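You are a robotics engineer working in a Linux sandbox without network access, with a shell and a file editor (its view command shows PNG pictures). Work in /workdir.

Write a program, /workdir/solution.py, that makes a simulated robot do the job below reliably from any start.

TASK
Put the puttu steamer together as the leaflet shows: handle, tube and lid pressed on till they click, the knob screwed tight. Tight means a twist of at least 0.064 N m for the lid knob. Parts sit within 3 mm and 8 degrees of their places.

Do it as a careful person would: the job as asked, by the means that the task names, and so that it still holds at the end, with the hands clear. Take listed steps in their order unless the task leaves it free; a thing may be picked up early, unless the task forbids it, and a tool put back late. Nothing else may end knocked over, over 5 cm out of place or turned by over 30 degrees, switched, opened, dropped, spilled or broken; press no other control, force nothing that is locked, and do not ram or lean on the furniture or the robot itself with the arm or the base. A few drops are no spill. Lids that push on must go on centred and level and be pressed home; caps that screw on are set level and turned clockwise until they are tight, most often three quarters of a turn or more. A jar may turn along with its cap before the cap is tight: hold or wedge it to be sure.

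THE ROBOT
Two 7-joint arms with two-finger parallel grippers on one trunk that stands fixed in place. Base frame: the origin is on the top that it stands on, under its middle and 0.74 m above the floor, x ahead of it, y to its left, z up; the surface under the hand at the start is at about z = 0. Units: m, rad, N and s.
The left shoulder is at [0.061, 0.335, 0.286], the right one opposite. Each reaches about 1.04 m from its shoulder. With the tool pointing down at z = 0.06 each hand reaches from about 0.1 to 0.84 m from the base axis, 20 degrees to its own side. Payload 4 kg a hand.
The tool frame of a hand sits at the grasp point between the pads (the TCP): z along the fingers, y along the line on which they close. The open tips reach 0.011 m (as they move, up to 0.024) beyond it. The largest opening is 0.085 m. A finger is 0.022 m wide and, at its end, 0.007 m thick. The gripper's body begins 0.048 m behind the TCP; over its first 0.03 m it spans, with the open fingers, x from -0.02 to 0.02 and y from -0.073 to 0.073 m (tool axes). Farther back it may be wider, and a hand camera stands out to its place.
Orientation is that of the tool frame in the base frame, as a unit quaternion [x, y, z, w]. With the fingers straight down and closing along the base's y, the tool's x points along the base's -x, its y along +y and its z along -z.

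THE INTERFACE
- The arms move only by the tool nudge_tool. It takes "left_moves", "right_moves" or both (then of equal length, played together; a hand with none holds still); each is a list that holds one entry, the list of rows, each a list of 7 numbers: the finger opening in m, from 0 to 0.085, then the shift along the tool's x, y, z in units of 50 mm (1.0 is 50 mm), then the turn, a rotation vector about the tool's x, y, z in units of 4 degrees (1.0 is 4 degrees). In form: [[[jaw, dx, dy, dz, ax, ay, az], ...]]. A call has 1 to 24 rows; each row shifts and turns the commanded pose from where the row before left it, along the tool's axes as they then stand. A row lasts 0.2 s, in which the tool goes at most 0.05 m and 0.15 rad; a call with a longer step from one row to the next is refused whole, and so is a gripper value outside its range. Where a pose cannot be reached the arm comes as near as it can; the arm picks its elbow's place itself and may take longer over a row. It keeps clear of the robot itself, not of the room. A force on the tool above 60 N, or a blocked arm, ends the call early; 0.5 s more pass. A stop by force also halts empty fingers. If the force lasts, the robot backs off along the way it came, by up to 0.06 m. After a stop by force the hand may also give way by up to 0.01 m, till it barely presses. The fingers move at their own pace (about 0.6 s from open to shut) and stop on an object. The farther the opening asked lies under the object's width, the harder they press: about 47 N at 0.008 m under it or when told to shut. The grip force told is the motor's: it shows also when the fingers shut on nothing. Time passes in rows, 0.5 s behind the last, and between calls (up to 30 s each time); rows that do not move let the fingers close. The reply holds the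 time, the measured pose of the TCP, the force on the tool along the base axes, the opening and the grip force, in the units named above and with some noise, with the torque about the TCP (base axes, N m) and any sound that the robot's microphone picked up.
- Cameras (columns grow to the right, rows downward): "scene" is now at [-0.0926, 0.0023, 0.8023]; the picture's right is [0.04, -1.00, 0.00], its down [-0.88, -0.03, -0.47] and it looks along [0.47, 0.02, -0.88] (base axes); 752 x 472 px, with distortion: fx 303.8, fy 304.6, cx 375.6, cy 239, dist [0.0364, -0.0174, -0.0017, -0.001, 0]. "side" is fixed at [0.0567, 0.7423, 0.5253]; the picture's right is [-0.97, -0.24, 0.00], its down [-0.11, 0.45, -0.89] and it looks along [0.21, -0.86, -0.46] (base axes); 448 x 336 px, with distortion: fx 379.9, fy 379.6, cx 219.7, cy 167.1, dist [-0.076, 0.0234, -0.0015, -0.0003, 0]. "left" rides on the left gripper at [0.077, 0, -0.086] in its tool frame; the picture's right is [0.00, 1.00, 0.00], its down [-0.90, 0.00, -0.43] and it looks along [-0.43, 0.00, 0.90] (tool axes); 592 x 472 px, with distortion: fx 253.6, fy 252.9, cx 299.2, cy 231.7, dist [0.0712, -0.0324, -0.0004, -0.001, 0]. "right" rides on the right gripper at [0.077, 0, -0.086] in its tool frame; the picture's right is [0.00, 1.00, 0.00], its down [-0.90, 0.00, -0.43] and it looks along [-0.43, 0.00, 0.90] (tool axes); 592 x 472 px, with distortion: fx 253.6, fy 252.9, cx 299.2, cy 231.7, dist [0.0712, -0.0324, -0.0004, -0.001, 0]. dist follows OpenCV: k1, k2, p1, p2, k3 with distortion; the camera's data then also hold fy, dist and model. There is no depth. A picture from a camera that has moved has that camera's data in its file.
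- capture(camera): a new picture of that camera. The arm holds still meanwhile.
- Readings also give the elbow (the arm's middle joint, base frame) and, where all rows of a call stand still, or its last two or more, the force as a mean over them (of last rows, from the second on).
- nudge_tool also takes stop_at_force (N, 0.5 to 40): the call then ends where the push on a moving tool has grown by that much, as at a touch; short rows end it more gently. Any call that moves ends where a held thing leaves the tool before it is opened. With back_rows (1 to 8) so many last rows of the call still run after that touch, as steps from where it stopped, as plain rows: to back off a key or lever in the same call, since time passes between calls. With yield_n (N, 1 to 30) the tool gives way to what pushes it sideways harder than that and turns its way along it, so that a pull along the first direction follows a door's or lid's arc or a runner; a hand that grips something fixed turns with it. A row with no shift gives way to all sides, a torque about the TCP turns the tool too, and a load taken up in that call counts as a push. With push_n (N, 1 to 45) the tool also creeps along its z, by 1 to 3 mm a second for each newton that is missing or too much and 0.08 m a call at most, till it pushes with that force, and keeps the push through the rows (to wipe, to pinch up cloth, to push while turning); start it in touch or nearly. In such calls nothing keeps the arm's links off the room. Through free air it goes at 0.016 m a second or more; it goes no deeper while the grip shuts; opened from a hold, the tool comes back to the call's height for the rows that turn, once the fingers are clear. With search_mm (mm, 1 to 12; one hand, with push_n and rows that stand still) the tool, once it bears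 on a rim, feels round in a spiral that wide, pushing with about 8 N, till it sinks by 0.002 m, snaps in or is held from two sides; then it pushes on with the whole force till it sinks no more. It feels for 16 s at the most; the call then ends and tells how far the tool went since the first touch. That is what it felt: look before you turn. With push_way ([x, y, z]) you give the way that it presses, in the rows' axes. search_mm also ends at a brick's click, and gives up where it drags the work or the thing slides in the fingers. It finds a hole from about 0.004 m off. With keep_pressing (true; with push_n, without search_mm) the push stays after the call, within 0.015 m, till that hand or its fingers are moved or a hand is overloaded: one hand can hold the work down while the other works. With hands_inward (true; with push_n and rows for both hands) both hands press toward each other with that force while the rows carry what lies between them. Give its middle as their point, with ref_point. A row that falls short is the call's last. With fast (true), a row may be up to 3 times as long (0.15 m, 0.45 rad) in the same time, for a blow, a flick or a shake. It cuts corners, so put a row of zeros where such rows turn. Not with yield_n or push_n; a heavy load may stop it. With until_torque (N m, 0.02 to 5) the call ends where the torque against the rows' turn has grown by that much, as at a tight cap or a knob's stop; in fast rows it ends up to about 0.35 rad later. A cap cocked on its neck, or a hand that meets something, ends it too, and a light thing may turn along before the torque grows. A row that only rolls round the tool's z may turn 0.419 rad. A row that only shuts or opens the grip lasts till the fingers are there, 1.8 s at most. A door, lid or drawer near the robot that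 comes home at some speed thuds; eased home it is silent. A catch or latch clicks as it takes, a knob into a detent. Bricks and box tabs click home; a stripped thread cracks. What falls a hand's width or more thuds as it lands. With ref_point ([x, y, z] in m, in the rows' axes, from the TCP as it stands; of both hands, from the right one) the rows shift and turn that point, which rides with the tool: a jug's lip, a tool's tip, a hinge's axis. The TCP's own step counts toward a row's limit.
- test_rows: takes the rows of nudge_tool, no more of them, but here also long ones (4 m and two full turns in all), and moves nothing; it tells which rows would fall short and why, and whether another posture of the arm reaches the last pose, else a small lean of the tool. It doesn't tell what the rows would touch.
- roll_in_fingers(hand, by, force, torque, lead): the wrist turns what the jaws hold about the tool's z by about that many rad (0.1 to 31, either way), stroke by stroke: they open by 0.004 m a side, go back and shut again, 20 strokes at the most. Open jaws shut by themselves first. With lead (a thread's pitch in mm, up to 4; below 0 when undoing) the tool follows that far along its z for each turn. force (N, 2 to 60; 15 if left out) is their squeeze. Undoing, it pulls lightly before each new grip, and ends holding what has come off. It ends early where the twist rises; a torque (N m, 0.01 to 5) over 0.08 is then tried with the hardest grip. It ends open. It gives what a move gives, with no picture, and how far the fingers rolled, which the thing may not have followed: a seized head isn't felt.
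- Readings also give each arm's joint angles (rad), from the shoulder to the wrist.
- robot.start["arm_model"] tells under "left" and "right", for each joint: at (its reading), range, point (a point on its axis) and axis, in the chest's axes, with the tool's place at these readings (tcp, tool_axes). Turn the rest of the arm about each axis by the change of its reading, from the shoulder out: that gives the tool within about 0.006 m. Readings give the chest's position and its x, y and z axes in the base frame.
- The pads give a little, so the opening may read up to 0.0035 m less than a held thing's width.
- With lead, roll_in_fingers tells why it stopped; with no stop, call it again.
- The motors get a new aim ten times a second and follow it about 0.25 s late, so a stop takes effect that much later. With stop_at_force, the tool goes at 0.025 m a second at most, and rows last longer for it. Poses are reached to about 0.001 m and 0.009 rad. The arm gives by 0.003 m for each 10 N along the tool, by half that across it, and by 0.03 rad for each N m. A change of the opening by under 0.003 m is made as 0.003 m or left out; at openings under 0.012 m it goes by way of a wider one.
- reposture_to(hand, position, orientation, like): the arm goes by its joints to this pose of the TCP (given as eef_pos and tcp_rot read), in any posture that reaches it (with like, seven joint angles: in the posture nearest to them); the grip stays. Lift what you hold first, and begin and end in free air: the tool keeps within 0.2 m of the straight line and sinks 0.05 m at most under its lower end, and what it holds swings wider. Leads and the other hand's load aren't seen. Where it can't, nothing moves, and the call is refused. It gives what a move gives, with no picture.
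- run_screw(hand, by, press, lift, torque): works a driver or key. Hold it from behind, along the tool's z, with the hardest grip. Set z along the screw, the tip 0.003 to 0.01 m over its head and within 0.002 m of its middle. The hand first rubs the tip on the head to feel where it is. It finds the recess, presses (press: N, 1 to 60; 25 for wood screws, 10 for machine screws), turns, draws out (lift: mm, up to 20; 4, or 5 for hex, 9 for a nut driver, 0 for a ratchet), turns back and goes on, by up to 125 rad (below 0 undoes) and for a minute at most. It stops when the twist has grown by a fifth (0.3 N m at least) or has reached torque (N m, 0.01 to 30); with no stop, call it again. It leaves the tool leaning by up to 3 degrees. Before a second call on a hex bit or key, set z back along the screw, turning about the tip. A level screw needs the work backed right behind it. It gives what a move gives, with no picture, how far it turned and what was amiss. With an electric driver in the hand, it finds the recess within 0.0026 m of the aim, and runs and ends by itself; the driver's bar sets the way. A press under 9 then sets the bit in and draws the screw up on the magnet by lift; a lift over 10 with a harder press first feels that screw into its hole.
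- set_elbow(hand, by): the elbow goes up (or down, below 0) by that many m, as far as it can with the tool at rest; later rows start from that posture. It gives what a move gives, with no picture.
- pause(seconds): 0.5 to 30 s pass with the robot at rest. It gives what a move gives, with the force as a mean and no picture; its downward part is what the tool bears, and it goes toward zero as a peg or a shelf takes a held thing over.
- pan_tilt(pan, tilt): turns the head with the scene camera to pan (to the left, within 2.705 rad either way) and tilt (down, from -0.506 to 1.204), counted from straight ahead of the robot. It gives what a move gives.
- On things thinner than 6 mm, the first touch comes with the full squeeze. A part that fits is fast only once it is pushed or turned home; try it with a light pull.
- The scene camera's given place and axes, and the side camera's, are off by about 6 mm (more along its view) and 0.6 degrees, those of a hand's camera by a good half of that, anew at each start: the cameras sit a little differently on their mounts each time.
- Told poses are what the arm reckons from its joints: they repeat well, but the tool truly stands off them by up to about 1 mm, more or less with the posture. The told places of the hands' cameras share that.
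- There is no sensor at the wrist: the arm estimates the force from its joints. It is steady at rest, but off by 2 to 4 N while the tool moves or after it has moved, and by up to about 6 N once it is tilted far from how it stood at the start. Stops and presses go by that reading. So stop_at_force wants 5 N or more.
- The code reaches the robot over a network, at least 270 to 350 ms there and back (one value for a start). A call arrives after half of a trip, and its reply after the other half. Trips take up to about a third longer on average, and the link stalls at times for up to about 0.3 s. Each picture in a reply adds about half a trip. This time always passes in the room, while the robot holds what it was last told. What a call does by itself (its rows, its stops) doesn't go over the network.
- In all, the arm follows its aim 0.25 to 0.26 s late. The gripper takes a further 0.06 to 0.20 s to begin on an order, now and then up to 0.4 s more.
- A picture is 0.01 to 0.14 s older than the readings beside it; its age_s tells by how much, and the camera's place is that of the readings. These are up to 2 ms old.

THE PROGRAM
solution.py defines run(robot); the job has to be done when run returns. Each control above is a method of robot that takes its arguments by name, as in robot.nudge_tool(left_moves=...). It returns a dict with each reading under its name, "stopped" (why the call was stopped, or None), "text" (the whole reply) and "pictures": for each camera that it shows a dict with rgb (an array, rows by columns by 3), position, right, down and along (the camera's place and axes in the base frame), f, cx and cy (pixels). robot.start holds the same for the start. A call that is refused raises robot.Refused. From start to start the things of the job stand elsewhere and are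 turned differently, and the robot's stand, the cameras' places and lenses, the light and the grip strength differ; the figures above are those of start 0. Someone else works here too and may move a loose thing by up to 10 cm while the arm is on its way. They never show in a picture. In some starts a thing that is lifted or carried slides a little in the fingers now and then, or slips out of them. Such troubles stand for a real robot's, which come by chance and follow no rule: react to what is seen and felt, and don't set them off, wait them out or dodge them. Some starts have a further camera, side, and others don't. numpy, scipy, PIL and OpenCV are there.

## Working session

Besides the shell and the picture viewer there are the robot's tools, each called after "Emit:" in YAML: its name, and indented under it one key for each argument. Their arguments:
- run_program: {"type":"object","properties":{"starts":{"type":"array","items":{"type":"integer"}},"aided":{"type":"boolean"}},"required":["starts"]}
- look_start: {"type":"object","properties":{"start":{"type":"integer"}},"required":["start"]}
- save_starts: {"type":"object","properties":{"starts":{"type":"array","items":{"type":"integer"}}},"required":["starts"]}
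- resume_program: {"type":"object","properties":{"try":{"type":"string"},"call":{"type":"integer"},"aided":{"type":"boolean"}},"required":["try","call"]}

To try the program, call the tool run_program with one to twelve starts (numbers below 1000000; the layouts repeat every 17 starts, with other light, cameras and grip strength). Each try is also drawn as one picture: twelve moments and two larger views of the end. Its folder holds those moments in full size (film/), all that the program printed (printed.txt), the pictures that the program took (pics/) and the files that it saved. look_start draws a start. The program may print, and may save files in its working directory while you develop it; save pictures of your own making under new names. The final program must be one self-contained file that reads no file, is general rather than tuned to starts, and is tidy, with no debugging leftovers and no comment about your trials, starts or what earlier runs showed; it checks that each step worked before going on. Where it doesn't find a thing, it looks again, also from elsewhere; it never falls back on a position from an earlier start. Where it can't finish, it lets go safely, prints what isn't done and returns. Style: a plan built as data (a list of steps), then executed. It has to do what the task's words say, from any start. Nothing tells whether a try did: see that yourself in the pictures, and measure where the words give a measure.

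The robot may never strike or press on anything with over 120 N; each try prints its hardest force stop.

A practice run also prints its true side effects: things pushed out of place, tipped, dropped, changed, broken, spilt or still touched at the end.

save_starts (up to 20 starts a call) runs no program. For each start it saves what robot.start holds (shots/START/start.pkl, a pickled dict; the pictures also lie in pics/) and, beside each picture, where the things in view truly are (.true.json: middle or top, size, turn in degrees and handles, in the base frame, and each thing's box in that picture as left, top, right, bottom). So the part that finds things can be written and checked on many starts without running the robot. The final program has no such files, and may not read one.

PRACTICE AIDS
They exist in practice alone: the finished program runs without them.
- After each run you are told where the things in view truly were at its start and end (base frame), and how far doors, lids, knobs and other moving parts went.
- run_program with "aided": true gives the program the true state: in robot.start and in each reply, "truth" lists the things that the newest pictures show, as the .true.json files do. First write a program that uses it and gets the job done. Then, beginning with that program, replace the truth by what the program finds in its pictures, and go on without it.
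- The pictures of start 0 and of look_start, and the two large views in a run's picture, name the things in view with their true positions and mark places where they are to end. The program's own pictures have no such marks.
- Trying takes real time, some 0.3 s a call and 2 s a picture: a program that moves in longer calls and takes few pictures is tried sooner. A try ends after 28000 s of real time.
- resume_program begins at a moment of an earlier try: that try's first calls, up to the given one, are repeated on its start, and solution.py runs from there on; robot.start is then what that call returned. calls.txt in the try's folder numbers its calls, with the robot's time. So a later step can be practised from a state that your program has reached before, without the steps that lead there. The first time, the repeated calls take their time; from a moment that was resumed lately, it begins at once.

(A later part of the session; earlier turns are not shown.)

View /workdir/runs/032_start40/film.png

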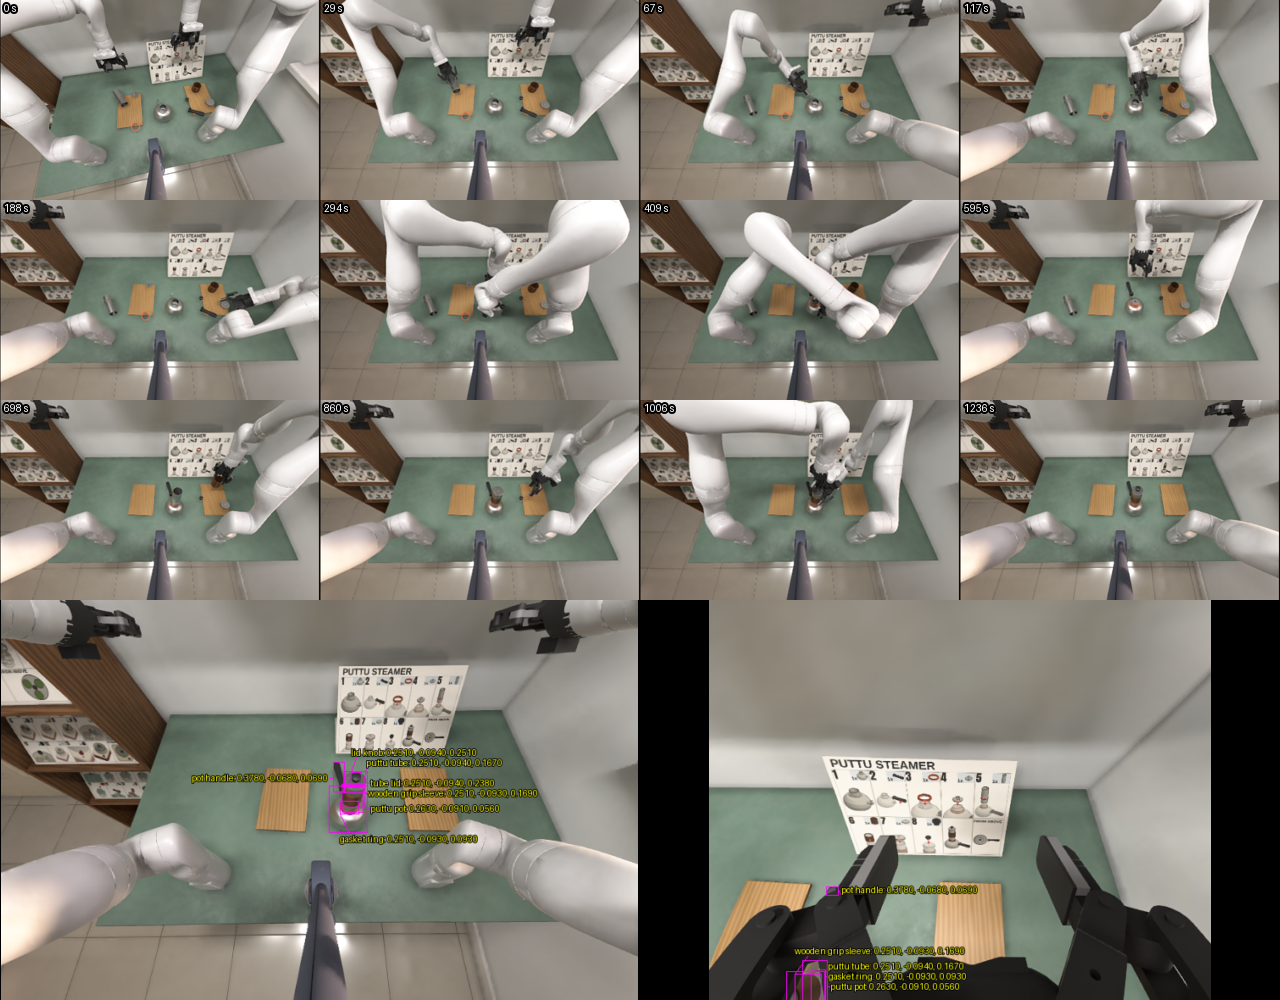

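```bash
cd /workdir; wc -l src/*.py; cat src/a_head.py src/f_room.py src/g_arm.py
```

```text
   106 src/a_head.py
   205 src/b_solids.py
    98 src/c_parts.py
    79 src/d_kin.py
    82 src/e_hand.py
    71 src/f_room.py
   294 src/g_arm.py
   123 src/h_view.py
   145 src/i_fit.py
   168 src/j_search.py
    85 src/k_look.py
   229 src/l_eyes.py
   187 src/m_hands.py
   286 src/n_job.py
    50 src/o_plan.py
  2208 total
import contextlib
import copy
import functools
import itertools
import re
from collections import namedtuple

import cv2
import numpy as np
from scipy.spatial.distance import cdist
from scipy.spatial.transform import Rotation

MM = 0.001
DEG = np.pi / 180
X, Y, Z = np.eye(3)
HANDS = ("left", "right")


# ---------------------------------------------------------------- rigid poses

def length(v):
    return np.sqrt(np.einsum("...i,...i", v, v))


def unit(v):
    v = np.asarray(v, float)
    return v / np.maximum(length(v), 1e-12)[..., None]


def pose(p=(0, 0, 0), R=np.eye(3)):
    """A pose, or a stack of them, from places and axes."""
    T = np.zeros(np.broadcast_shapes(np.shape(p)[:-1], np.shape(R)[:-2]) + (4, 4))
    T[..., :3, :3], T[..., :3, 3], T[..., 3, 3] = R, p, 1
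    return T


def rotation(rotvec):
    return cv2.Rodrigues(np.asarray(rotvec, float).reshape(3, 1))[0]


def rotvec(R):
    return Rotation.from_matrix(R[:3, :3]).as_rotvec()


def turn(axis, angle):
    return pose(R=rotation(np.asarray(axis, float) * angle))


def twist(v):
    """The pose of a small motion: three shifts, then a rotation vector."""
    return pose(v[:3], rotation(v[3:6]))


def untwist(T):
    return np.r_[T[:3, 3], rotvec(T)]


def inverse(T):
    return pose(-T[:3, :3].T @ T[:3, 3], T[:3, :3].T)


def apply(T, points):
    return np.asarray(points) @ T[:3, :3].T + T[:3, 3]


def shifted(T, d):
    """One pose or a stack of them, moved by d in the base's axes."""
    return pose(T[..., :3, 3] + d, T[..., :3, :3])


def backed(T, distance):
    """One pose or a stack of them, moved back along its own z."""
    return T @ pose(-distance * Z)


def angle_between(a, b):
    return np.arccos(np.clip(np.sum(unit(a) * unit(b), axis=-1), -1, 1))


def swing(a, b):
    """The least rotation that takes direction a to direction b."""
    axis = np.cross(a, b)
    if length(axis) < 1e-9:
        axis = np.cross(a, X if abs(unit(a)[0]) < 0.9 else Y)
    return rotation(unit(axis) * angle_between(a, b))


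def frame(z, x):
    """Axes whose z is given and whose x is as near to the given x as can be."""
    z = unit(z)
    y = unit(np.cross(z, x))
    return np.stack(np.broadcast_arrays(np.cross(y, z), y, z), -1)


def heading(angle):
    return np.stack([np.cos(angle), np.sin(angle), 0.0 * angle], -1)


def gap(A, B):
    """The distance and the angle between two poses."""
    return length(A[:3, 3] - B[:3, 3]), length(rotvec(A[:3, :3].T @ B[:3, :3]))


def between(A, B, s):
    R = A[:3, :3] @ rotation(s * rotvec(A[:3, :3].T @ B[:3, :3]))
    return pose((1 - s) * A[:3, 3] + s * B[:3, 3], R)


# ---------------------------------------------------------------- what is known of the room

class Trouble(Exception):
    """Something went wrong that a fresh attempt may mend."""


class Room:
    """The table's bounds and the poses of what stands on it."""

    DEPTH, SHELF_DEPTH, SHELF_HEIGHT = 0.8, 0.37, 0.77

    def __init__(self):
        self.back, self.right, self.left = 0.62, -0.55, 0.6
        self.boards = []
        self.poses = {}
        self.mounted = {}
        self.steamer = SHAPES["pot"]

    bounds = property(lambda self: np.array([(self.back - self.DEPTH, self.right), (self.back, self.left)]))

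    def mount(self, name, place):
        """Count a part to the steamer, at a place in the pot's axes, or (with None) no longer."""
        self.poses.pop(name, None)
        self.mounted.pop(name, None)
        if place is not None:
            self.mounted[name] = place
        self.steamer = Shape(SHAPES["pot"], *(Moved(SHAPES[n], T) for n, T in self.mounted.items()))

    def shape(self, name):
        return self.steamer if name == "pot" else SHAPES[name]

    def things(self, but=()):
        named = [*self.poses.items(), *(("board", T) for T in self.boards)]
        return [(name, self.shape(name), T) for name, T in named if name not in but]

    def solids(self, but=()):
        """The shapes and poses of the things that may hide a part."""
        return [(shape, T) for _, shape, T in self.things((*but, "board", "leaflet"))]

    def centre(self, name):
        return apply(self.poses[name], self.shape(name).centre)

    def seat(self, name, height):
        """The pose of a part on the line along which it goes on, at a height over the table."""
        return self.poses["pot"] @ pose((SEATS[name].out, 0, height))

    def clearance(self, balls, but=(), floor=0.0):
        """How far each ball is from the table, the walls, the wall shelf and the things (0.05 m at most)."""
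        (x, y, z), r = np.moveaxis(balls[..., :3], -1, 0), balls[..., 3]
        shelf = np.maximum(self.back - self.SHELF_DEPTH - x, self.SHELF_HEIGHT - z)
        d = np.minimum.reduce([z - floor, self.back - x, y - self.right, self.left - y, shelf]) - r
        for name, shape, T in self.things(but):
            near = length(balls[..., :3] - apply(T, shape.centre)) - r < shape.radius + 0.05
            if near.any():
                off = shape.distance(apply(inverse(T), balls[near][:, :3])) - r[near]
                d[near] = np.minimum(d[near], off - (10 * MM if name == "leaflet" else 0))
        return np.minimum(d, 0.05)


def apart(balls, others):
    """How far each ball is from the other balls (0.05 m at most)."""
    def gaps(a, b):
        return cdist(a[:, :3], b[:, :3]) - a[:, 3:] - b[:, 3]

    flat, (hulls, groups) = balls.reshape(-1, 4), bundles(others)
    near, d = gaps(flat, hulls) < 0.05, np.full(len(flat), 0.05)
    for k in np.flatnonzero(near.any(0)):
        d[near[:, k]] = np.minimum(d[near[:, k]], gaps(flat[near[:, k]], others[groups == k]).min(1))
    return d.reshape(balls.shape[:-1])


# ---------------------------------------------------------------- moving the arms

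class Dropped(Trouble):
    """The held part left the fingers."""


ROOMY = 0.02
HEADROOM = 0.05

Load = namedtuple("Load", "name place grasp")
Reach = namedtuple("Reach", "cost q")
Option = namedtuple("Option", "cost arm grasp q stages")


class Arm:
    """One arm: its readings, what it holds, and moves that keep clear of the room and the other arm."""

    SWIVELS = (0.0, 0.35, -0.35, 0.7, -0.7, 1.1, -1.1)

    def __init__(self, rig, hand):
        self.rig, self.room, self.hand = rig, rig.room, hand
        start = rig.robot.start
        self.chain = Chain(start["arm_model"][hand], pose(start["chest position"], np.array(start["chest axes"]).T))
        self.side = np.sign(self.chain.shoulder[1])
        self.jaw, self.load, self.claim, self.aim = WIDEST, None, None, None
        rest = pose((0.40, self.side * 0.37, 0.53), frame((0.8, 0, -0.6), X))
        self.rest = self.chain.solve(rest[None], np.zeros(1), np.ones(1))[0][0]

    other = property(lambda self: next(a for a in self.rig.arms if a is not self))
    q = property(lambda self: np.array(self.reading("joint angles")))
    tool = property(lambda self: pose(self.reading("eef_pos"), Rotation.from_quat(self.reading("tcp_rot")).as_matrix()))
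    width = property(lambda self: self.reading("gripper_width"))
    aimed = property(lambda self: self.tool if self.aim is None else self.aim)
    held = property(lambda self: self.tool @ self.load.place)

    def reading(self, name):
        return self.rig.readings[f"{self.hand}_{name}"]

    def bulk(self, loaded=True):
        """The hand's balls in the tool's axes, with what it holds."""
        balls = hand_balls(round(self.width, 3))
        if self.load is None or not loaded:
            return balls
        skin = apply(self.load.place, SHAPES[self.load.name].skin(12 * MM))
        return np.vstack([balls, np.c_[skin, np.full(len(skin), 2 * MM)]])

    def balls(self, q=None, bulk=None):
        """All of the arm's balls in the base's axes, as it stands or in another posture."""
        joints, _, tools = self.chain.forward((self.q if q is None else q)[None])
        hand = carried(self.tool[None] if q is None else tools, self.bulk() if bulk is None else bulk)
        return np.vstack([arm_balls(joints)[0], hand[0]])

    def sweep(self, q, stages, bulk):
        """The balls that the arm takes up as it goes on from a posture through these poses."""
        postures = itertools.accumulate(stages, lambda q, T: self.chain.settle(q[None], T[None])[0][0], initial=q)
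        return np.vstack([self.balls(q, bulk) for q in postures])

    def obstacles(self, as_it_stands=False):
        """The rest of the robot; the other arm is taken to be at rest unless it has claimed a space."""
        other = self.other
        taken = other.balls() if as_it_stands else other.balls(other.rest) if other.claim is None else other.claim
        return np.vstack([self.rig.fixed, taken])

    def clearance(self, balls, obstacles, but=(), floor=HEADROOM):
        return np.minimum(self.room.clearance(balls, but, floor), apart(balls, obstacles))

    def link_room(self, joints, tools, obstacles):
        """The clearance of the upper arm and the forearm, also from the hand."""
        links = arm_balls(joints)
        palm = tools[:, None, :3, 3] - tools[:, None, :3, 2] * np.array([0.02, 0.09, 0.16])[:, None]
        fold = (length(palm[:, :, None] - links[:, None, :6, :3]) - 0.15).min((1, 2))
        return np.minimum(self.clearance(links[:, 2:], obstacles, floor=0).min(1), fold)

    def hand_room(self, tools, bulk, obstacles, but=(), floor=HEADROOM):
        """The clearance of the hand's bulk at each pose, told up to a little over what counts as roomy."""
        hulls, groups = bundles(bulk)
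        near = (self.clearance(carried(tools, hulls), obstacles, but, floor) < 1.5 * ROOMY)[:, groups]
        clear = np.full(near.shape, 1.5 * ROOMY)
        if near.any():
            clear[near] = self.clearance(carried(tools, bulk)[near], obstacles, but, floor)
        return np.minimum(clear.min(1), 1.5 * ROOMY)

    def raised(self, tools, bulk, obstacles):
        """Each pose lifted into free air, or as near to that as it gets."""
        rises = shifted(tools[:, None], np.arange(0, 0.16, 0.02)[:, None] * Z)
        room = self.hand_room(rises.reshape(-1, 4, 4), bulk, obstacles).reshape(rises.shape[:2])
        return rises[np.arange(len(tools)), np.minimum(room, ROOMY).round(3).argmax(1)]

    def reach(self, goals, also=(), obstacles=None, since=None):
        """For each goal the cheapest posture that can go on through the poses in also, and its cost."""
        obstacles = self.obstacles() if obstacles is None else obstacles
        choices = np.array(list(itertools.product(range(len(goals)), self.SWIVELS, (1, -1)))).reshape(-1, 3)
        index = choices[:, 0].astype(int)
        q, ok = self.chain.solve(goals[index], choices[:, 1], choices[:, 2])
        worst = np.full(len(q), np.inf)
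        going = q.copy()
        for stage in (goals, *also):
            live = np.flatnonzero(ok)
            going[live], there = self.chain.settle(going[live], stage[index[live]], 0 if stage is goals else 5)
            joints, _, tools = self.chain.forward(going[live])
            margin = np.minimum((self.chain.slack(going[live]) - 0.06) / 0.25,
                                (self.link_room(joints, tools, obstacles) - ROOMY) / 0.03)
            ok[live] = there & (margin > 0) & (abs(going[live, 5]) > 0.15)
            worst[live] = np.minimum(worst[live], margin)
        way = abs(q - (self.q if since is None else since))
        cramped = np.clip(0.25 - self.chain.forward(q)[0][:, 5, 0], 0, None) + 0.1 * np.clip(abs(q[:, 4]) - 1.6, 0, None)
        cost = (0.5 * way.max(1) + 0.1 * way.sum(1) + 0.8 * choices[:, 1] ** 2 + 8 * cramped
                + 2 * np.clip(1 - worst, 0, 1))
        cost = np.where(ok, cost, np.inf).reshape(len(goals), 2 * len(self.SWIVELS))
        return Reach(cost.min(1), q[cost.argmin(1) + cost.shape[1] * np.arange(len(goals))])

    def options(self, grasp, tools, onward, but=(), leaving=False, since=None):
        """The ways to come to one of these poses with open fingers and make a motion, or the reverse; best first."""
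        obstacles, opened, shut = self.obstacles(), hand_balls(grasp.opening), hand_balls(grasp.width)
        for bulk, back in ((opened, 0), (shut, 0), (opened, 0.015), (opened, 0.035)):
            tools = tools[self.hand_room(backed(tools, back), bulk, obstacles, but, 0) > 0.8 * MM]
        tools = tools[self.hand_room(onward @ tools, shut, obstacles, but, 0) > 0.8 * MM]
        if not len(tools):
            return []
        narrow = np.clip(1 - self.hand_room(tools, opened, obstacles, (*but, "board"), -1) / 0.015, 0, 1)
        before = backed(tools, 0.05)
        stages = [self.raised(before, opened, obstacles), before, tools, onward @ tools][::-1 if leaving else 1]
        reach = self.reach(stages[0], stages[1:], obstacles, since)
        cost = grasp.cost + reach.cost + 4 * narrow
        return [Option(cost[k], self, grasp, reach.q[k], [stage[k] for stage in stages])
                for k in np.argsort(cost) if np.isfinite(cost[k])]

    def route(self, goal):
        """Postures that lead from here to the goal through free air, or None."""
        bulk, obstacles = self.bulk(), self.obstacles(True)

        def room(q):
            joints, _, tools = self.chain.forward(q)
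            return np.minimum(self.link_room(joints, tools, obstacles), self.hand_room(tools, bulk, obstacles))

        ends = np.array([self.q, goal])
        at_ends = room(ends)
        if at_ends[1] < 0:
            return None

        def free(a, b):
            q = np.linspace(a, b, 2 + int(abs(b - a) @ (25, 25, 20, 20, 15, 15, 5)))
            needed = np.clip(at_ends - 2 * MM + 0.05 * abs(q[:, None] - ends).max(2), None, ROOMY).min(1)
            return (room(q[::4]) > needed[::4]).all() and (room(q) > needed).all()

        tools = self.chain.forward(ends)[2]
        hints = [self.chain.settle(ends, shifted(tools, lift * Z))[0] for lift in (0.06, 0.14, 0.24)]
        return connect(*ends, free, hints, (self.chain.low + 0.08, self.chain.high - 0.08), self.rig.dice)

    def travel(self, goal, onward=()):
        """Go by the joints to a posture, if there is a way; the other arm makes room, also for the onward poses."""
        other = self.other
        if other.claim is None and apart(self.sweep(goal, onward, self.bulk()), other.balls()).min() < 0.05:
            other.park()
        return self.follow(self.route(goal)) or (other.claim is None and other.park() and self.follow(self.route(goal)))

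    def park(self):
        """Go to rest at the side; tells whether the arm moved."""
        return abs(self.q - self.rest).max() > 0.05 and self.follow(self.route(self.rest))

    def follow(self, route):
        for a, b in itertools.pairwise(route or ()):
            for q in np.linspace(a, b, 2 + int(abs(b - a).max() / 0.9))[1:]:
                self.swing_to(q)
        return route is not None

    def swing_to(self, q, splits=2):
        T = self.chain.forward(q[None])[2][0]
        try:
            self.call("reposture_to", hand=self.hand, position=T[:3, 3].tolist(), like=q.tolist(),
                      orientation=Rotation.from_matrix(T[:3, :3]).as_quat().tolist())
            self.aim = T
        except self.rig.robot.Refused:
            if splits:
                self.swing_to((self.q + q) / 2, splits - 1)
                self.swing_to(q, splits - 1)
            else:
                self.move(T)

    def move(self, goal, step=0.02, still=0, **options):
        """Take the tool straight to a pose; tells whether a touch ended the move."""
        start = self.aimed
        distance, angle = gap(start, goal)
        count = int(max(1, np.ceil(distance / step), np.ceil(angle / 0.1)))
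        poses = [between(start, goal, k / count) for k in range(count + 1)]
        steps = [untwist(inverse(a) @ b) for a, b in itertools.pairwise(poses)] + [np.zeros(6)] * still
        rows = [[float(self.jaw), *(v[:3] / 0.05).tolist(), *(v[3:] / (4 * DEG)).tolist()] for v in steps]
        touched = any(self.call("nudge_tool", **{f"{self.hand}_moves": [rows[k:k + 24]]}, **options)
                      for k in range(0, len(rows), 24))
        self.aim = None if touched or "push_n" in options else goal
        return touched

    def place(self, goal):
        """Take the tool to a pose in free air as exactly as the arm can."""
        for _ in range(3):
            self.move(goal, 0.01)
            distance, angle = gap(self.tool, goal)
            if distance < 0.9 * MM and angle < 0.6 * DEG:
                return
            self.aim = None

    def feel(self, goal, step=MM, force=6):
        """Move gently to a pose; tells whether a touch came first."""
        return self.move(goal, step, stop_at_force=force)

    def push(self, force, **options):
        """Press straight down."""
        self.move(self.aimed, still=3, push_n=force, push_way=(-self.tool[2, :3]).tolist(), **options)

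    def centre_wrist(self):
        self.follow([self.q, np.r_[self.q[:6], 0]])

    def ease(self):
        """Take back what the arm gives under a downward push."""
        if self.reading("ft_force")[2] > 6:
            self.move(shifted(self.aimed, 0.25 * MM * self.reading("ft_force")[2] * Z))

    def grip(self, opening):
        self.jaw = opening
        self.move(self.aimed)

    def release(self, opening):
        self.ease()
        self.load = None
        self.grip(opening)

    def withdraw(self):
        """Leave a tight spot: an empty hand backs away along its fingers, then the hand rises into free air."""
        obstacles, self.claim = self.obstacles(True), None
        if self.load is None and self.hand_room(self.tool[None], self.bulk(), obstacles)[0] < ROOMY / 2:
            self.move(backed(self.tool, 0.05))
        for _ in range(2):
            free = self.raised(self.tool[None], self.bulk(), obstacles)[0]
            if gap(self.tool, free)[0] > MM:
                self.move(free)

    def call(self, control, **arguments):
        """Run a control; tells whether it ended at a touch, and raises where it ended badly."""
        self.aim = None
        reply = self.rig.call(control, **arguments)
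        stopped = reply["stopped"] or ""
        if self.load and ("left the tool" in stopped or self.width < 0.4 * self.load.grasp.width):
            name, self.load = self.load.name, None
            raise Dropped(f"the {name} left the fingers")
        faults = [key for key in reply if "out of reach" in key or "leant on" in key]
        touched = "changed by as much" in stopped or "torque grew" in stopped
        if faults or (stopped and not touched and "left the tool" not in stopped and "search_mm" not in arguments):
            raise Trouble(f"the {self.hand} arm stopped: {stopped or faults[0]}")
        return touched


def connect(start, goal, free, hints, limits, dice):
    """A free way between two postures: straight, by a pair of hinted postures, or where two random trees meet."""
    def shortened(way):
        if len(way) < 3:
            return way
        return way[:1] + shortened(way[next(k for k in range(len(way) - 1, 0, -1) if k == 1 or free(way[0], way[k])):])

    for way in ([start, goal], *([start, *np.clip(pair, *limits), goal] for pair in hints)):
        if all(free(a, b) for a, b in itertools.pairwise(way)):
            return shortened(way)
    trees = [[[start]], [[goal]]]
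    for k in range(300):
        mine, theirs = trees[k % 2], trees[1 - k % 2]
        aim = np.clip(start + dice.random() * (goal - start) + dice.normal(0, 0.3 + k / 300, 7), *limits)
        branch = min(mine, key=lambda way: length(way[-1] - aim))
        tip = branch[-1] + (aim - branch[-1]) * min(1, dice.uniform(0.15, 0.9) / length(aim - branch[-1]))
        if not free(branch[-1], tip):
            continue
        mine.append(branch + [tip])
        meet = min(theirs, key=lambda way: length(way[-1] - tip))
        if free(tip, meet[-1]):
            return shortened((mine[-1] + meet[::-1])[::1 if k % 2 == 0 else -1])
    return None


class Rig:
    """The robot's two arms, its newest readings and the sounds that it has heard."""

    def __init__(self, robot, room):
        self.robot, self.room = robot, room
        self.readings, self.sounds = dict(robot.start), []
        self.dice = np.random.default_rng(0)
        self.arms = [Arm(self, hand) for hand in HANDS]
        self.fixed = np.vstack([MAST, *(foot_balls(arm.chain) for arm in self.arms)])

    def call(self, control, **arguments):
        reply = getattr(self.robot, control)(**arguments)
        self.readings.update(reply)
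        if reply.get("heard"):
            self.sounds.append(str(reply["heard"]))
        return reply
```

```bash
cd /workdir; cat src/c_parts.py src/d_kin.py src/e_hand.py
```

```text
# ---------------------------------------------------------------- the steamer's parts (sizes in mm)

def pipe(inner, outer, height):
    return Lathe([(inner, 0), (outer, 0), (outer, height), (inner, height)])


SHAPES = {
    "pot": Shape(
        Lathe([(0, 0), (42, 0), (52, 6), (60, 14), (64, 24), (65, 34), (63.6, 44), (60.3, 54), (54, 64), (47.5, 72),
               (36, 79), (28, 82), (30, 82), (30, 87.5), (23, 87.5), (23, 112), (20.2, 112), (20.2, 85.5), (0, 85.5)]),
        block(59, 88, -9, 9, 52.5, 57.7), block(79.4, 84.4, -7, 7, 57.7, 75.6)),
    "handle": Shape(
        Prism([rectangle(-8, 8, -13, 13), rectangle(-2.9, 2.9, -7.4, 7.4)[::-1]], 0, 22),
        Prism([[(8, -8), (93, -12.1), (102, -7), (102, 7), (93, 12.1), (8, 8)]], 0, 16)),
    "ring": Shape(pipe(23.2, 29, 9)),
    "disc": Shape(Lathe([(0, 0), (18.5, 0), (18.5, 6.7), (22.3, 6.7), (22.3, 9), (6, 9), (6, 25), (0, 25)])),
    "tube": Shape(Lathe([(23.4, 0), (26, 0), (26, 38), (28.4, 38), (28.4, 42.5), (26, 42.5), (26, 140), (23.4, 140)])),
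    "sleeve": Shape(pipe(26.7, 30, 58)),
    "lid": Shape(Lathe([(26.4, 0), (29.4, 0), (29.4, 12), (2.5, 12), (2.5, 20), (0, 20), (0, 10), (26.4, 10)])),
    "knob": Shape(Lathe([(2.8, 0), (7.7, 0), (7.7, 10), (12.6, 10), (12.6, 19.7), (0, 22), (0, 9), (2.8, 9)])),
    "board": Shape(block(-85, 85, -125, 125, 0, 10), pitch=20 * MM),
    "leaflet": Shape(Moved(Prism([[(0, 0), (191, 0), (135, 265)]], -210, 210), turn(X, 90 * DEG)), pitch=20 * MM),
}

# An upright tube mirrors the table: only its mouth has the colour of steel.
MOUTH = Lathe([(0, 139), (26, 139), (26, 140), (0, 140)]).skin(4 * MM)

FINISHES = {"leaflet": "paper", "pot": "steel", "tube": "steel", "ring": "orange", "sleeve": "brown",
            "handle": "black", "lid": "steel", "disc": "steel", "knob": "black", "board": "board"}
THINGS = ("leaflet", "pot", "tube", "ring", "sleeve", "handle", "disc", "lid", "knob")
STANDING = ("leaflet", "pot", "board")
ROUND = ("ring", "disc", "tube", "sleeve", "lid", "knob")
EITHER_WAY = ("ring", "sleeve")
CLICKING = ("handle", "tube", "lid")


def swerve(name, A, B):
    """By how much two poses of a thing differ in their turn; a round part's turn about its own axis is none."""
    angle = angle_between(A[:3, 2], B[:3, 2]) if name in ROUND else gap(A, B)[1]
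    return min(angle, np.pi - angle) if name in EITHER_WAY else angle


def tipped(tilts, step):
    """The axes of a round part at these tilts, in directions a step apart (degrees)."""
    return [rotation(heading(angle) * tilt * DEG) for tilt in tilts
            for angle in np.linspace(0, 2 * np.pi, max(1, round(360 * np.sin(tilt * DEG) / step)), endpoint=False)]


def turned(yaws, rolls=(0,)):
    return [rotation(Z * yaw * DEG) @ rotation(X * roll * DEG) for roll in rolls for yaw in yaws]


WAYS_TO_LIE = {
    "leaflet": turned(range(-18, 19, 3)), "board": turned(range(0, 180, 5)), "pot": turned(range(0, 360, 10)),
    "handle": turned(range(0, 360, 6), (0, 90, 180, 270)), "tube": tipped((0, 91, 180), 8),
    "ring": tipped((0, 18, 36), 16), "sleeve": tipped((0, 14, 90), 15), "lid": tipped((0, 18, 36, 90, 162), 18),
    "disc": tipped((0, 28, 60, 135, 160), 22), "knob": tipped((0, 25, 66, 90, 155, 180), 24),
}

# Where each part goes: how far out from the pot's axis; the height of its foot where it begins to engage, where it
# can be let go and where it is home; and by how much it may stand higher since it is soft.
Seat = namedtuple("Seat", "out entry loose home give", defaults=(0,))
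SEATS = {name: Seat(*np.array(sizes) * MM) for name, sizes in {
    "handle": (82, 75.6, 61.5, 58), "ring": (0, 112, 109.5, 87.5, 3), "disc": (0, 112, 105.3, 105.3),
    "tube": (0, 114.3, 98, 97), "sleeve": (0, 237, 139.5, 139.5), "lid": (0, 237, 228.3, 227),
    "knob": (0, 248, 243.5, 239.5)}.items()}

# Where the pads may meet a thing: the point between them, its width there, the opening to come with, how far the
# tips go past the point, the fingers' leans from straight down (degrees, the most wanted first) and a cost.
Pinch = namedtuple("Pinch", "point width opening bite leans cost closing way", defaults=(0, Y, -Z))
PINCHES = {
    "handle": [Pinch((0, 0, 15), 26, 46, 6, (0, 20, -20, 45, -45, 135, 180, 225)),
               Pinch((55, 0, 8), 22, 44, 4, (0, 45, -45, 135, 180, 225), 2),
               Pinch((55, 0, 8), 16, 40, 5, (0, 30, -30, 150, 180, 210), 2, Z, Y)],
    "ring": [Pinch((0, 26.1, 5), 7, 25, 2.7, (0,)), Pinch((0, 26.1, 5), 7, 25, 2.7, (20,), 6)],
    "disc": [Pinch((0, 0, 19), 12, 32, 6, (0, 20, 45, 70, 90)), Pinch((0, 0, 3), 37, 60, 3, (180, 160, 135), 2),
             Pinch((0, 0, 8), 44.6, 66, 4, (0, 30, 60, 90, 120, 150, 180), 3)],
    "tube": [Pinch((0, 0, 100), 52, 85, 12, (60, 75, 45, 90, 120)), Pinch((0, 0, 130), 52, 80, 10, (0, 25)),
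             Pinch((0, 0, 72), 52, 85, 12, (75, 60, 90, 120), 1), Pinch((0, 0, 14), 52, 80, 10, (180, 135, 90), 2)],
    "sleeve": [Pinch((0, 0, 50), 60, 82, 8, (0, 25)), Pinch((0, 0, 36), 60, 85, 9, (45, 65, 90, 120), 1)],
    "lid": [Pinch((0, 0, 7), 58.8, 82, 4, (0, 180)), Pinch((0, 0, 7), 58.8, 82, 6, (45, 90, 135), 2)],
    "knob": [Pinch((0, 0, 16), 26, 46, 4.5, (0, 25, 45, 65)), Pinch((0, 0, 5), 15.4, 38, 2.5, (180, 160, 135), 2),
             Pinch((0, 0, 15), 26, 46, 4, (90, 135, 180), 3)],
    "neck": [Pinch((0, 0, 102), 46, 70, 6, (25, 40, 55))],
    "shaft": [Pinch((145, 0, 66), 23, 44, 6, (0, 30, -30, 55))],
    "stack": [Pinch((0, 0, 119), 52, 80, 10, (70, 80)), Pinch((0, 0, 212), 52, 80, 10, (90, 80), 1)],
}

# Where the other hand holds the steamer while a part is felt onto its seat.
HOLDS = {"handle": "neck", "ring": "shaft", "disc": "shaft", "tube": "shaft", "sleeve": "stack", "lid": "stack",
         "knob": "stack"}

# How the fingertips press a part home: their opening and the height of its top over its foot.
Press = namedtuple("Press", "opening top")
PRESSES = {"handle": Press(0, 22 * MM), "ring": Press(49 * MM, 8.5 * MM), "tube": Press(42 * MM, 140 * MM),
           "lid": Press(30 * MM, 12 * MM)}


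# ---------------------------------------------------------------- the arms' kinematics

def about(axis, angles):
    """Rotation matrices about one axis for an array of angles."""
    K = np.array([[0, -axis[2], axis[1]], [axis[2], 0, -axis[0]], [-axis[1], axis[0], 0]])
    return np.eye(3) + np.sin(angles)[:, None, None] * K + (1 - np.cos(angles))[:, None, None] * (K @ K)


def wrap(a):
    return (a + np.pi) % (2 * np.pi) - np.pi


class Chain:
    """A seven-joint arm whose joints turn about z and y in turn when it stands upright."""

    def __init__(self, model, chest):
        self.points = apply(chest, model["point"])
        self.axes = unit(np.array(model["axis"]) @ chest[:3, :3].T)
        self.tool = chest @ pose(model["tcp"], frame(model["tool_axes"][2], model["tool_axes"][0]))
        self.low, self.high = np.array(model["range"]).T
        points, axes, tool = self.forward(-np.array([model["at"]]))
        self.points, self.axes, self.tool = points[0], axes[0], tool[0]
        self.signs = np.sign([axis @ (Y if k % 2 else Z) for k, axis in enumerate(self.axes)])
        self.shoulder = np.r_[self.points[0, :2], self.points[1, 2]]
        self.upper, self.lower, self.hand = np.diff(np.r_[self.points[1::2, 2], self.tool[2, 3]])

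    def forward(self, q):
        """Joint places, joint axes and the tool's pose for each row of joint angles."""
        R, p = np.tile(np.eye(3), (len(q), 1, 1)), np.zeros((len(q), 3))
        points, axes = [], []
        for k in range(7):
            points.append(R @ self.points[k] + p)
            axes.append(R @ self.axes[k])
            R = R @ about(self.axes[k], q[:, k])
            p = points[-1] - R @ self.points[k]
        tool = np.tile(np.eye(4), (len(q), 1, 1))
        tool[:, :3, :3], tool[:, :3, 3] = R @ self.tool[:3, :3], R @ self.tool[:3, 3] + p
        return np.stack(points, 1), np.stack(axes, 1), tool

    def settle(self, q, goals, rounds=5):
        """The postures nearest to q that reach the goals, and which of them do."""
        for k in range(rounds + 1):
            points, axes, tool = self.forward(q)
            spin = 0.5 * np.cross(tool[:, :3, :3], goals[:, :3, :3], axis=1).sum(2)
            error = np.c_[goals[:, :3, 3] - tool[:, :3, 3], spin]
            if k == rounds:
                return q, abs(error).max(1) < 1e-3
            J = np.concatenate([np.cross(axes, tool[:, None, :3, 3] - points), axes], 2)
            step = J @ np.linalg.solve(J.transpose(0, 2, 1) @ J + 2e-5 * np.eye(6), error[..., None])
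            q = q + np.clip(step[..., 0], -0.4, 0.4)

    def solve(self, goals, swivel, flip):
        """Postures for the goals, the elbow swung from its top by swivel, the wrist bent by flip's sign."""
        reach = goals[:, :3, 3] - self.hand * goals[:, :3, 2] - self.shoulder
        d, way = np.linalg.norm(reach, axis=1), unit(reach)
        along = np.clip((self.upper ** 2 - self.lower ** 2 + d * d) / (2 * d), -self.upper, self.upper)
        top = unit(Z - way * way[:, 2:])
        out = top * np.cos(swivel)[:, None] + np.cross(way, top) * np.sin(swivel)[:, None]
        elbow = way * along[:, None] + out * np.sqrt(self.upper ** 2 - along ** 2)[:, None]
        u, w = unit(elbow), unit(reach - elbow)
        hinge = np.cross(out, way) * self.signs[3]
        R = np.stack([np.cross(hinge, u), hinge, u], 2)
        front = np.where(np.sum(u[:, :2] * way[:, :2], 1) > 0, 1, -1)
        bend = angle_between(u, w) * self.signs[3]
        wrist = (R @ about(Y, bend)).transpose(0, 2, 1) @ goals[:, :3, :3] @ self.tool[:3, :3].T
        q = np.column_stack([*self.euler(R, front * self.signs[3]), bend, *self.euler(wrist, flip)])
        q, ok = self.settle(q * self.signs, goals)
        return wrap(q), ok

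    @staticmethod
    def euler(R, sign):
        return (np.arctan2(sign * R[:, 1, 2], sign * R[:, 0, 2]), sign * np.arccos(np.clip(R[:, 2, 2], -1, 1)),
                np.arctan2(sign * R[:, 2, 1], -sign * R[:, 2, 0]))

    def slack(self, q):
        """How far each posture is from the nearest joint limit."""
        return np.minimum(q - self.low, self.high - q).min(-1)


# ---------------------------------------------------------------- the robot's bulk, as balls (x, y, z, radius)

WIDEST = 0.085
LENS = pose((0.077, 0, -0.086), frame((-0.43, 0, 0.90), Y))


def beads(a, b, count):
    return np.linspace(a, b, count, dtype=float)


def fingertip(opening):
    """How far the fingertips reach beyond the TCP at this opening."""
    return np.sqrt(0.06 ** 2 - (opening / 2 - 0.005) ** 2) - 0.0358


@functools.cache
def hand_balls(opening):
    """The gripper with its camera and the wrist's last link, in the tool's axes."""
    s, tip = opening / 2 / MM, fingertip(opening) / MM
    swung = np.arctan2(tip + 32, s - 5) - np.arctan2(43, 37.5)
    knee = (30.6 + 31.7 * np.cos(swung - 0.12), -83 + 31.7 * np.sin(swung - 0.12))
    finger = [[(x, s + y, tip, 0) for x in (-11, -5.5, 0, 5.5, 11) for y in (0, 7)]]
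    for x in (-7.5, 0, 7.5):
        finger.append(beads((x, s + 3.5, tip - 3.5, 3.5), (x, s + 3.5, tip - 33, 3.5), 6))
    for side in (-1, 1):
        finger += [beads((2 * side, s + 7, tip - 21, 6), (5 * side, s + 15, tip - 44, 9), 3),
                   beads((13 * side, s + 8, tip - 45, 7), (13 * side, 13, -72, 7), 5),
                   beads((7 * side, s + 25, tip - 51, 8), (7 * side, *knee, 9), 5)]
    finger = np.vstack(finger)
    body = [[(x, y, -67, 15) for x in (-14, 14) for y in (-14, 0, 14)],
            [(0, y, -80, 23) for y in (-22, 22)], beads((0, 0, -100, 41), (0, 0, -255, 42), 6),
            [(-44, y, z, 15) for y in (-8, 8) for z in (-86, -104)], beads((40, 0, -102, 9), (65, 0, -102, 9), 3),
            beads((80, 0, -93, 19), (86, 0, -105, 19), 2), [(54, y, -146, 21) for y in (-32, -11, 11, 32)]]
    return np.vstack([finger, finger * (1, -1, 1, 1), *body]) * MM


def arm_balls(joints):
    """The upper arm and the forearm, from the joints' places of each posture."""
    shoulder, elbow, wrist = joints[:, 1, None], joints[:, 3, None], joints[:, 5, None]
    centres = np.concatenate([shoulder + np.linspace(0.2, 1, 7)[:, None] * (elbow - shoulder),
                              elbow + np.linspace(1 / 6, 1, 6)[:, None] * (wrist - elbow)], 1)
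    radii = np.array([66, 66, 62, 62, 62, 66, 68, 62, 55, 48, 46, 54, 58]) * MM
    return np.concatenate([centres, np.broadcast_to(radii[:, None], (len(joints), len(radii), 1))], 2)


def carried(tools, balls):
    """Balls given in the tool's axes, for each of the tool's poses."""
    centres = balls[:, :3] @ tools[:, :3, :3].transpose(0, 2, 1) + tools[:, None, :3, 3]
    return np.concatenate([centres, np.broadcast_to(balls[:, 3:], (len(tools), len(balls), 1))], 2)


def bundles(balls):
    """Larger balls that each hold a group of neighbours, and the group of each given ball."""
    return split_up(np.ascontiguousarray(balls).tobytes())


@functools.lru_cache(64)
def split_up(data):
    balls = np.frombuffer(data).reshape(-1, 4)
    hulls, groups, waiting = [], np.zeros(len(balls), int), [np.arange(len(balls))]
    while waiting:
        members = waiting.pop()
        centres, radii = balls[members, :3], balls[members, 3]
        low, high = centres.min(0), centres.max(0)
        size = (length(centres - (low + high) / 2) + radii).max()
        if size < max(0.05, 1.3 * radii.max()) or len(members) < 6:
            groups[members] = len(hulls)
            hulls.append(np.r_[(low + high) / 2, size])
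        else:
            lower = (centres < (low + high) / 2)[:, np.argmax(high - low)]
            waiting += [members[lower], members[~lower]]
    return np.array(hulls), groups


def foot_balls(chain):
    return beads((*chain.shoulder[:2], 0.03, 0.056), (*chain.shoulder, 0.066), 7)


MAST = np.vstack([[(0, 0, 0.03, 0.06), (0.035, 0, 0.12, 0.045), (-0.08, 0, 0.82, 0.11)],
                  beads((-0.01, 0, 0.1, 0.045), (-0.06, 0, 0.75, 0.045), 14)])
```

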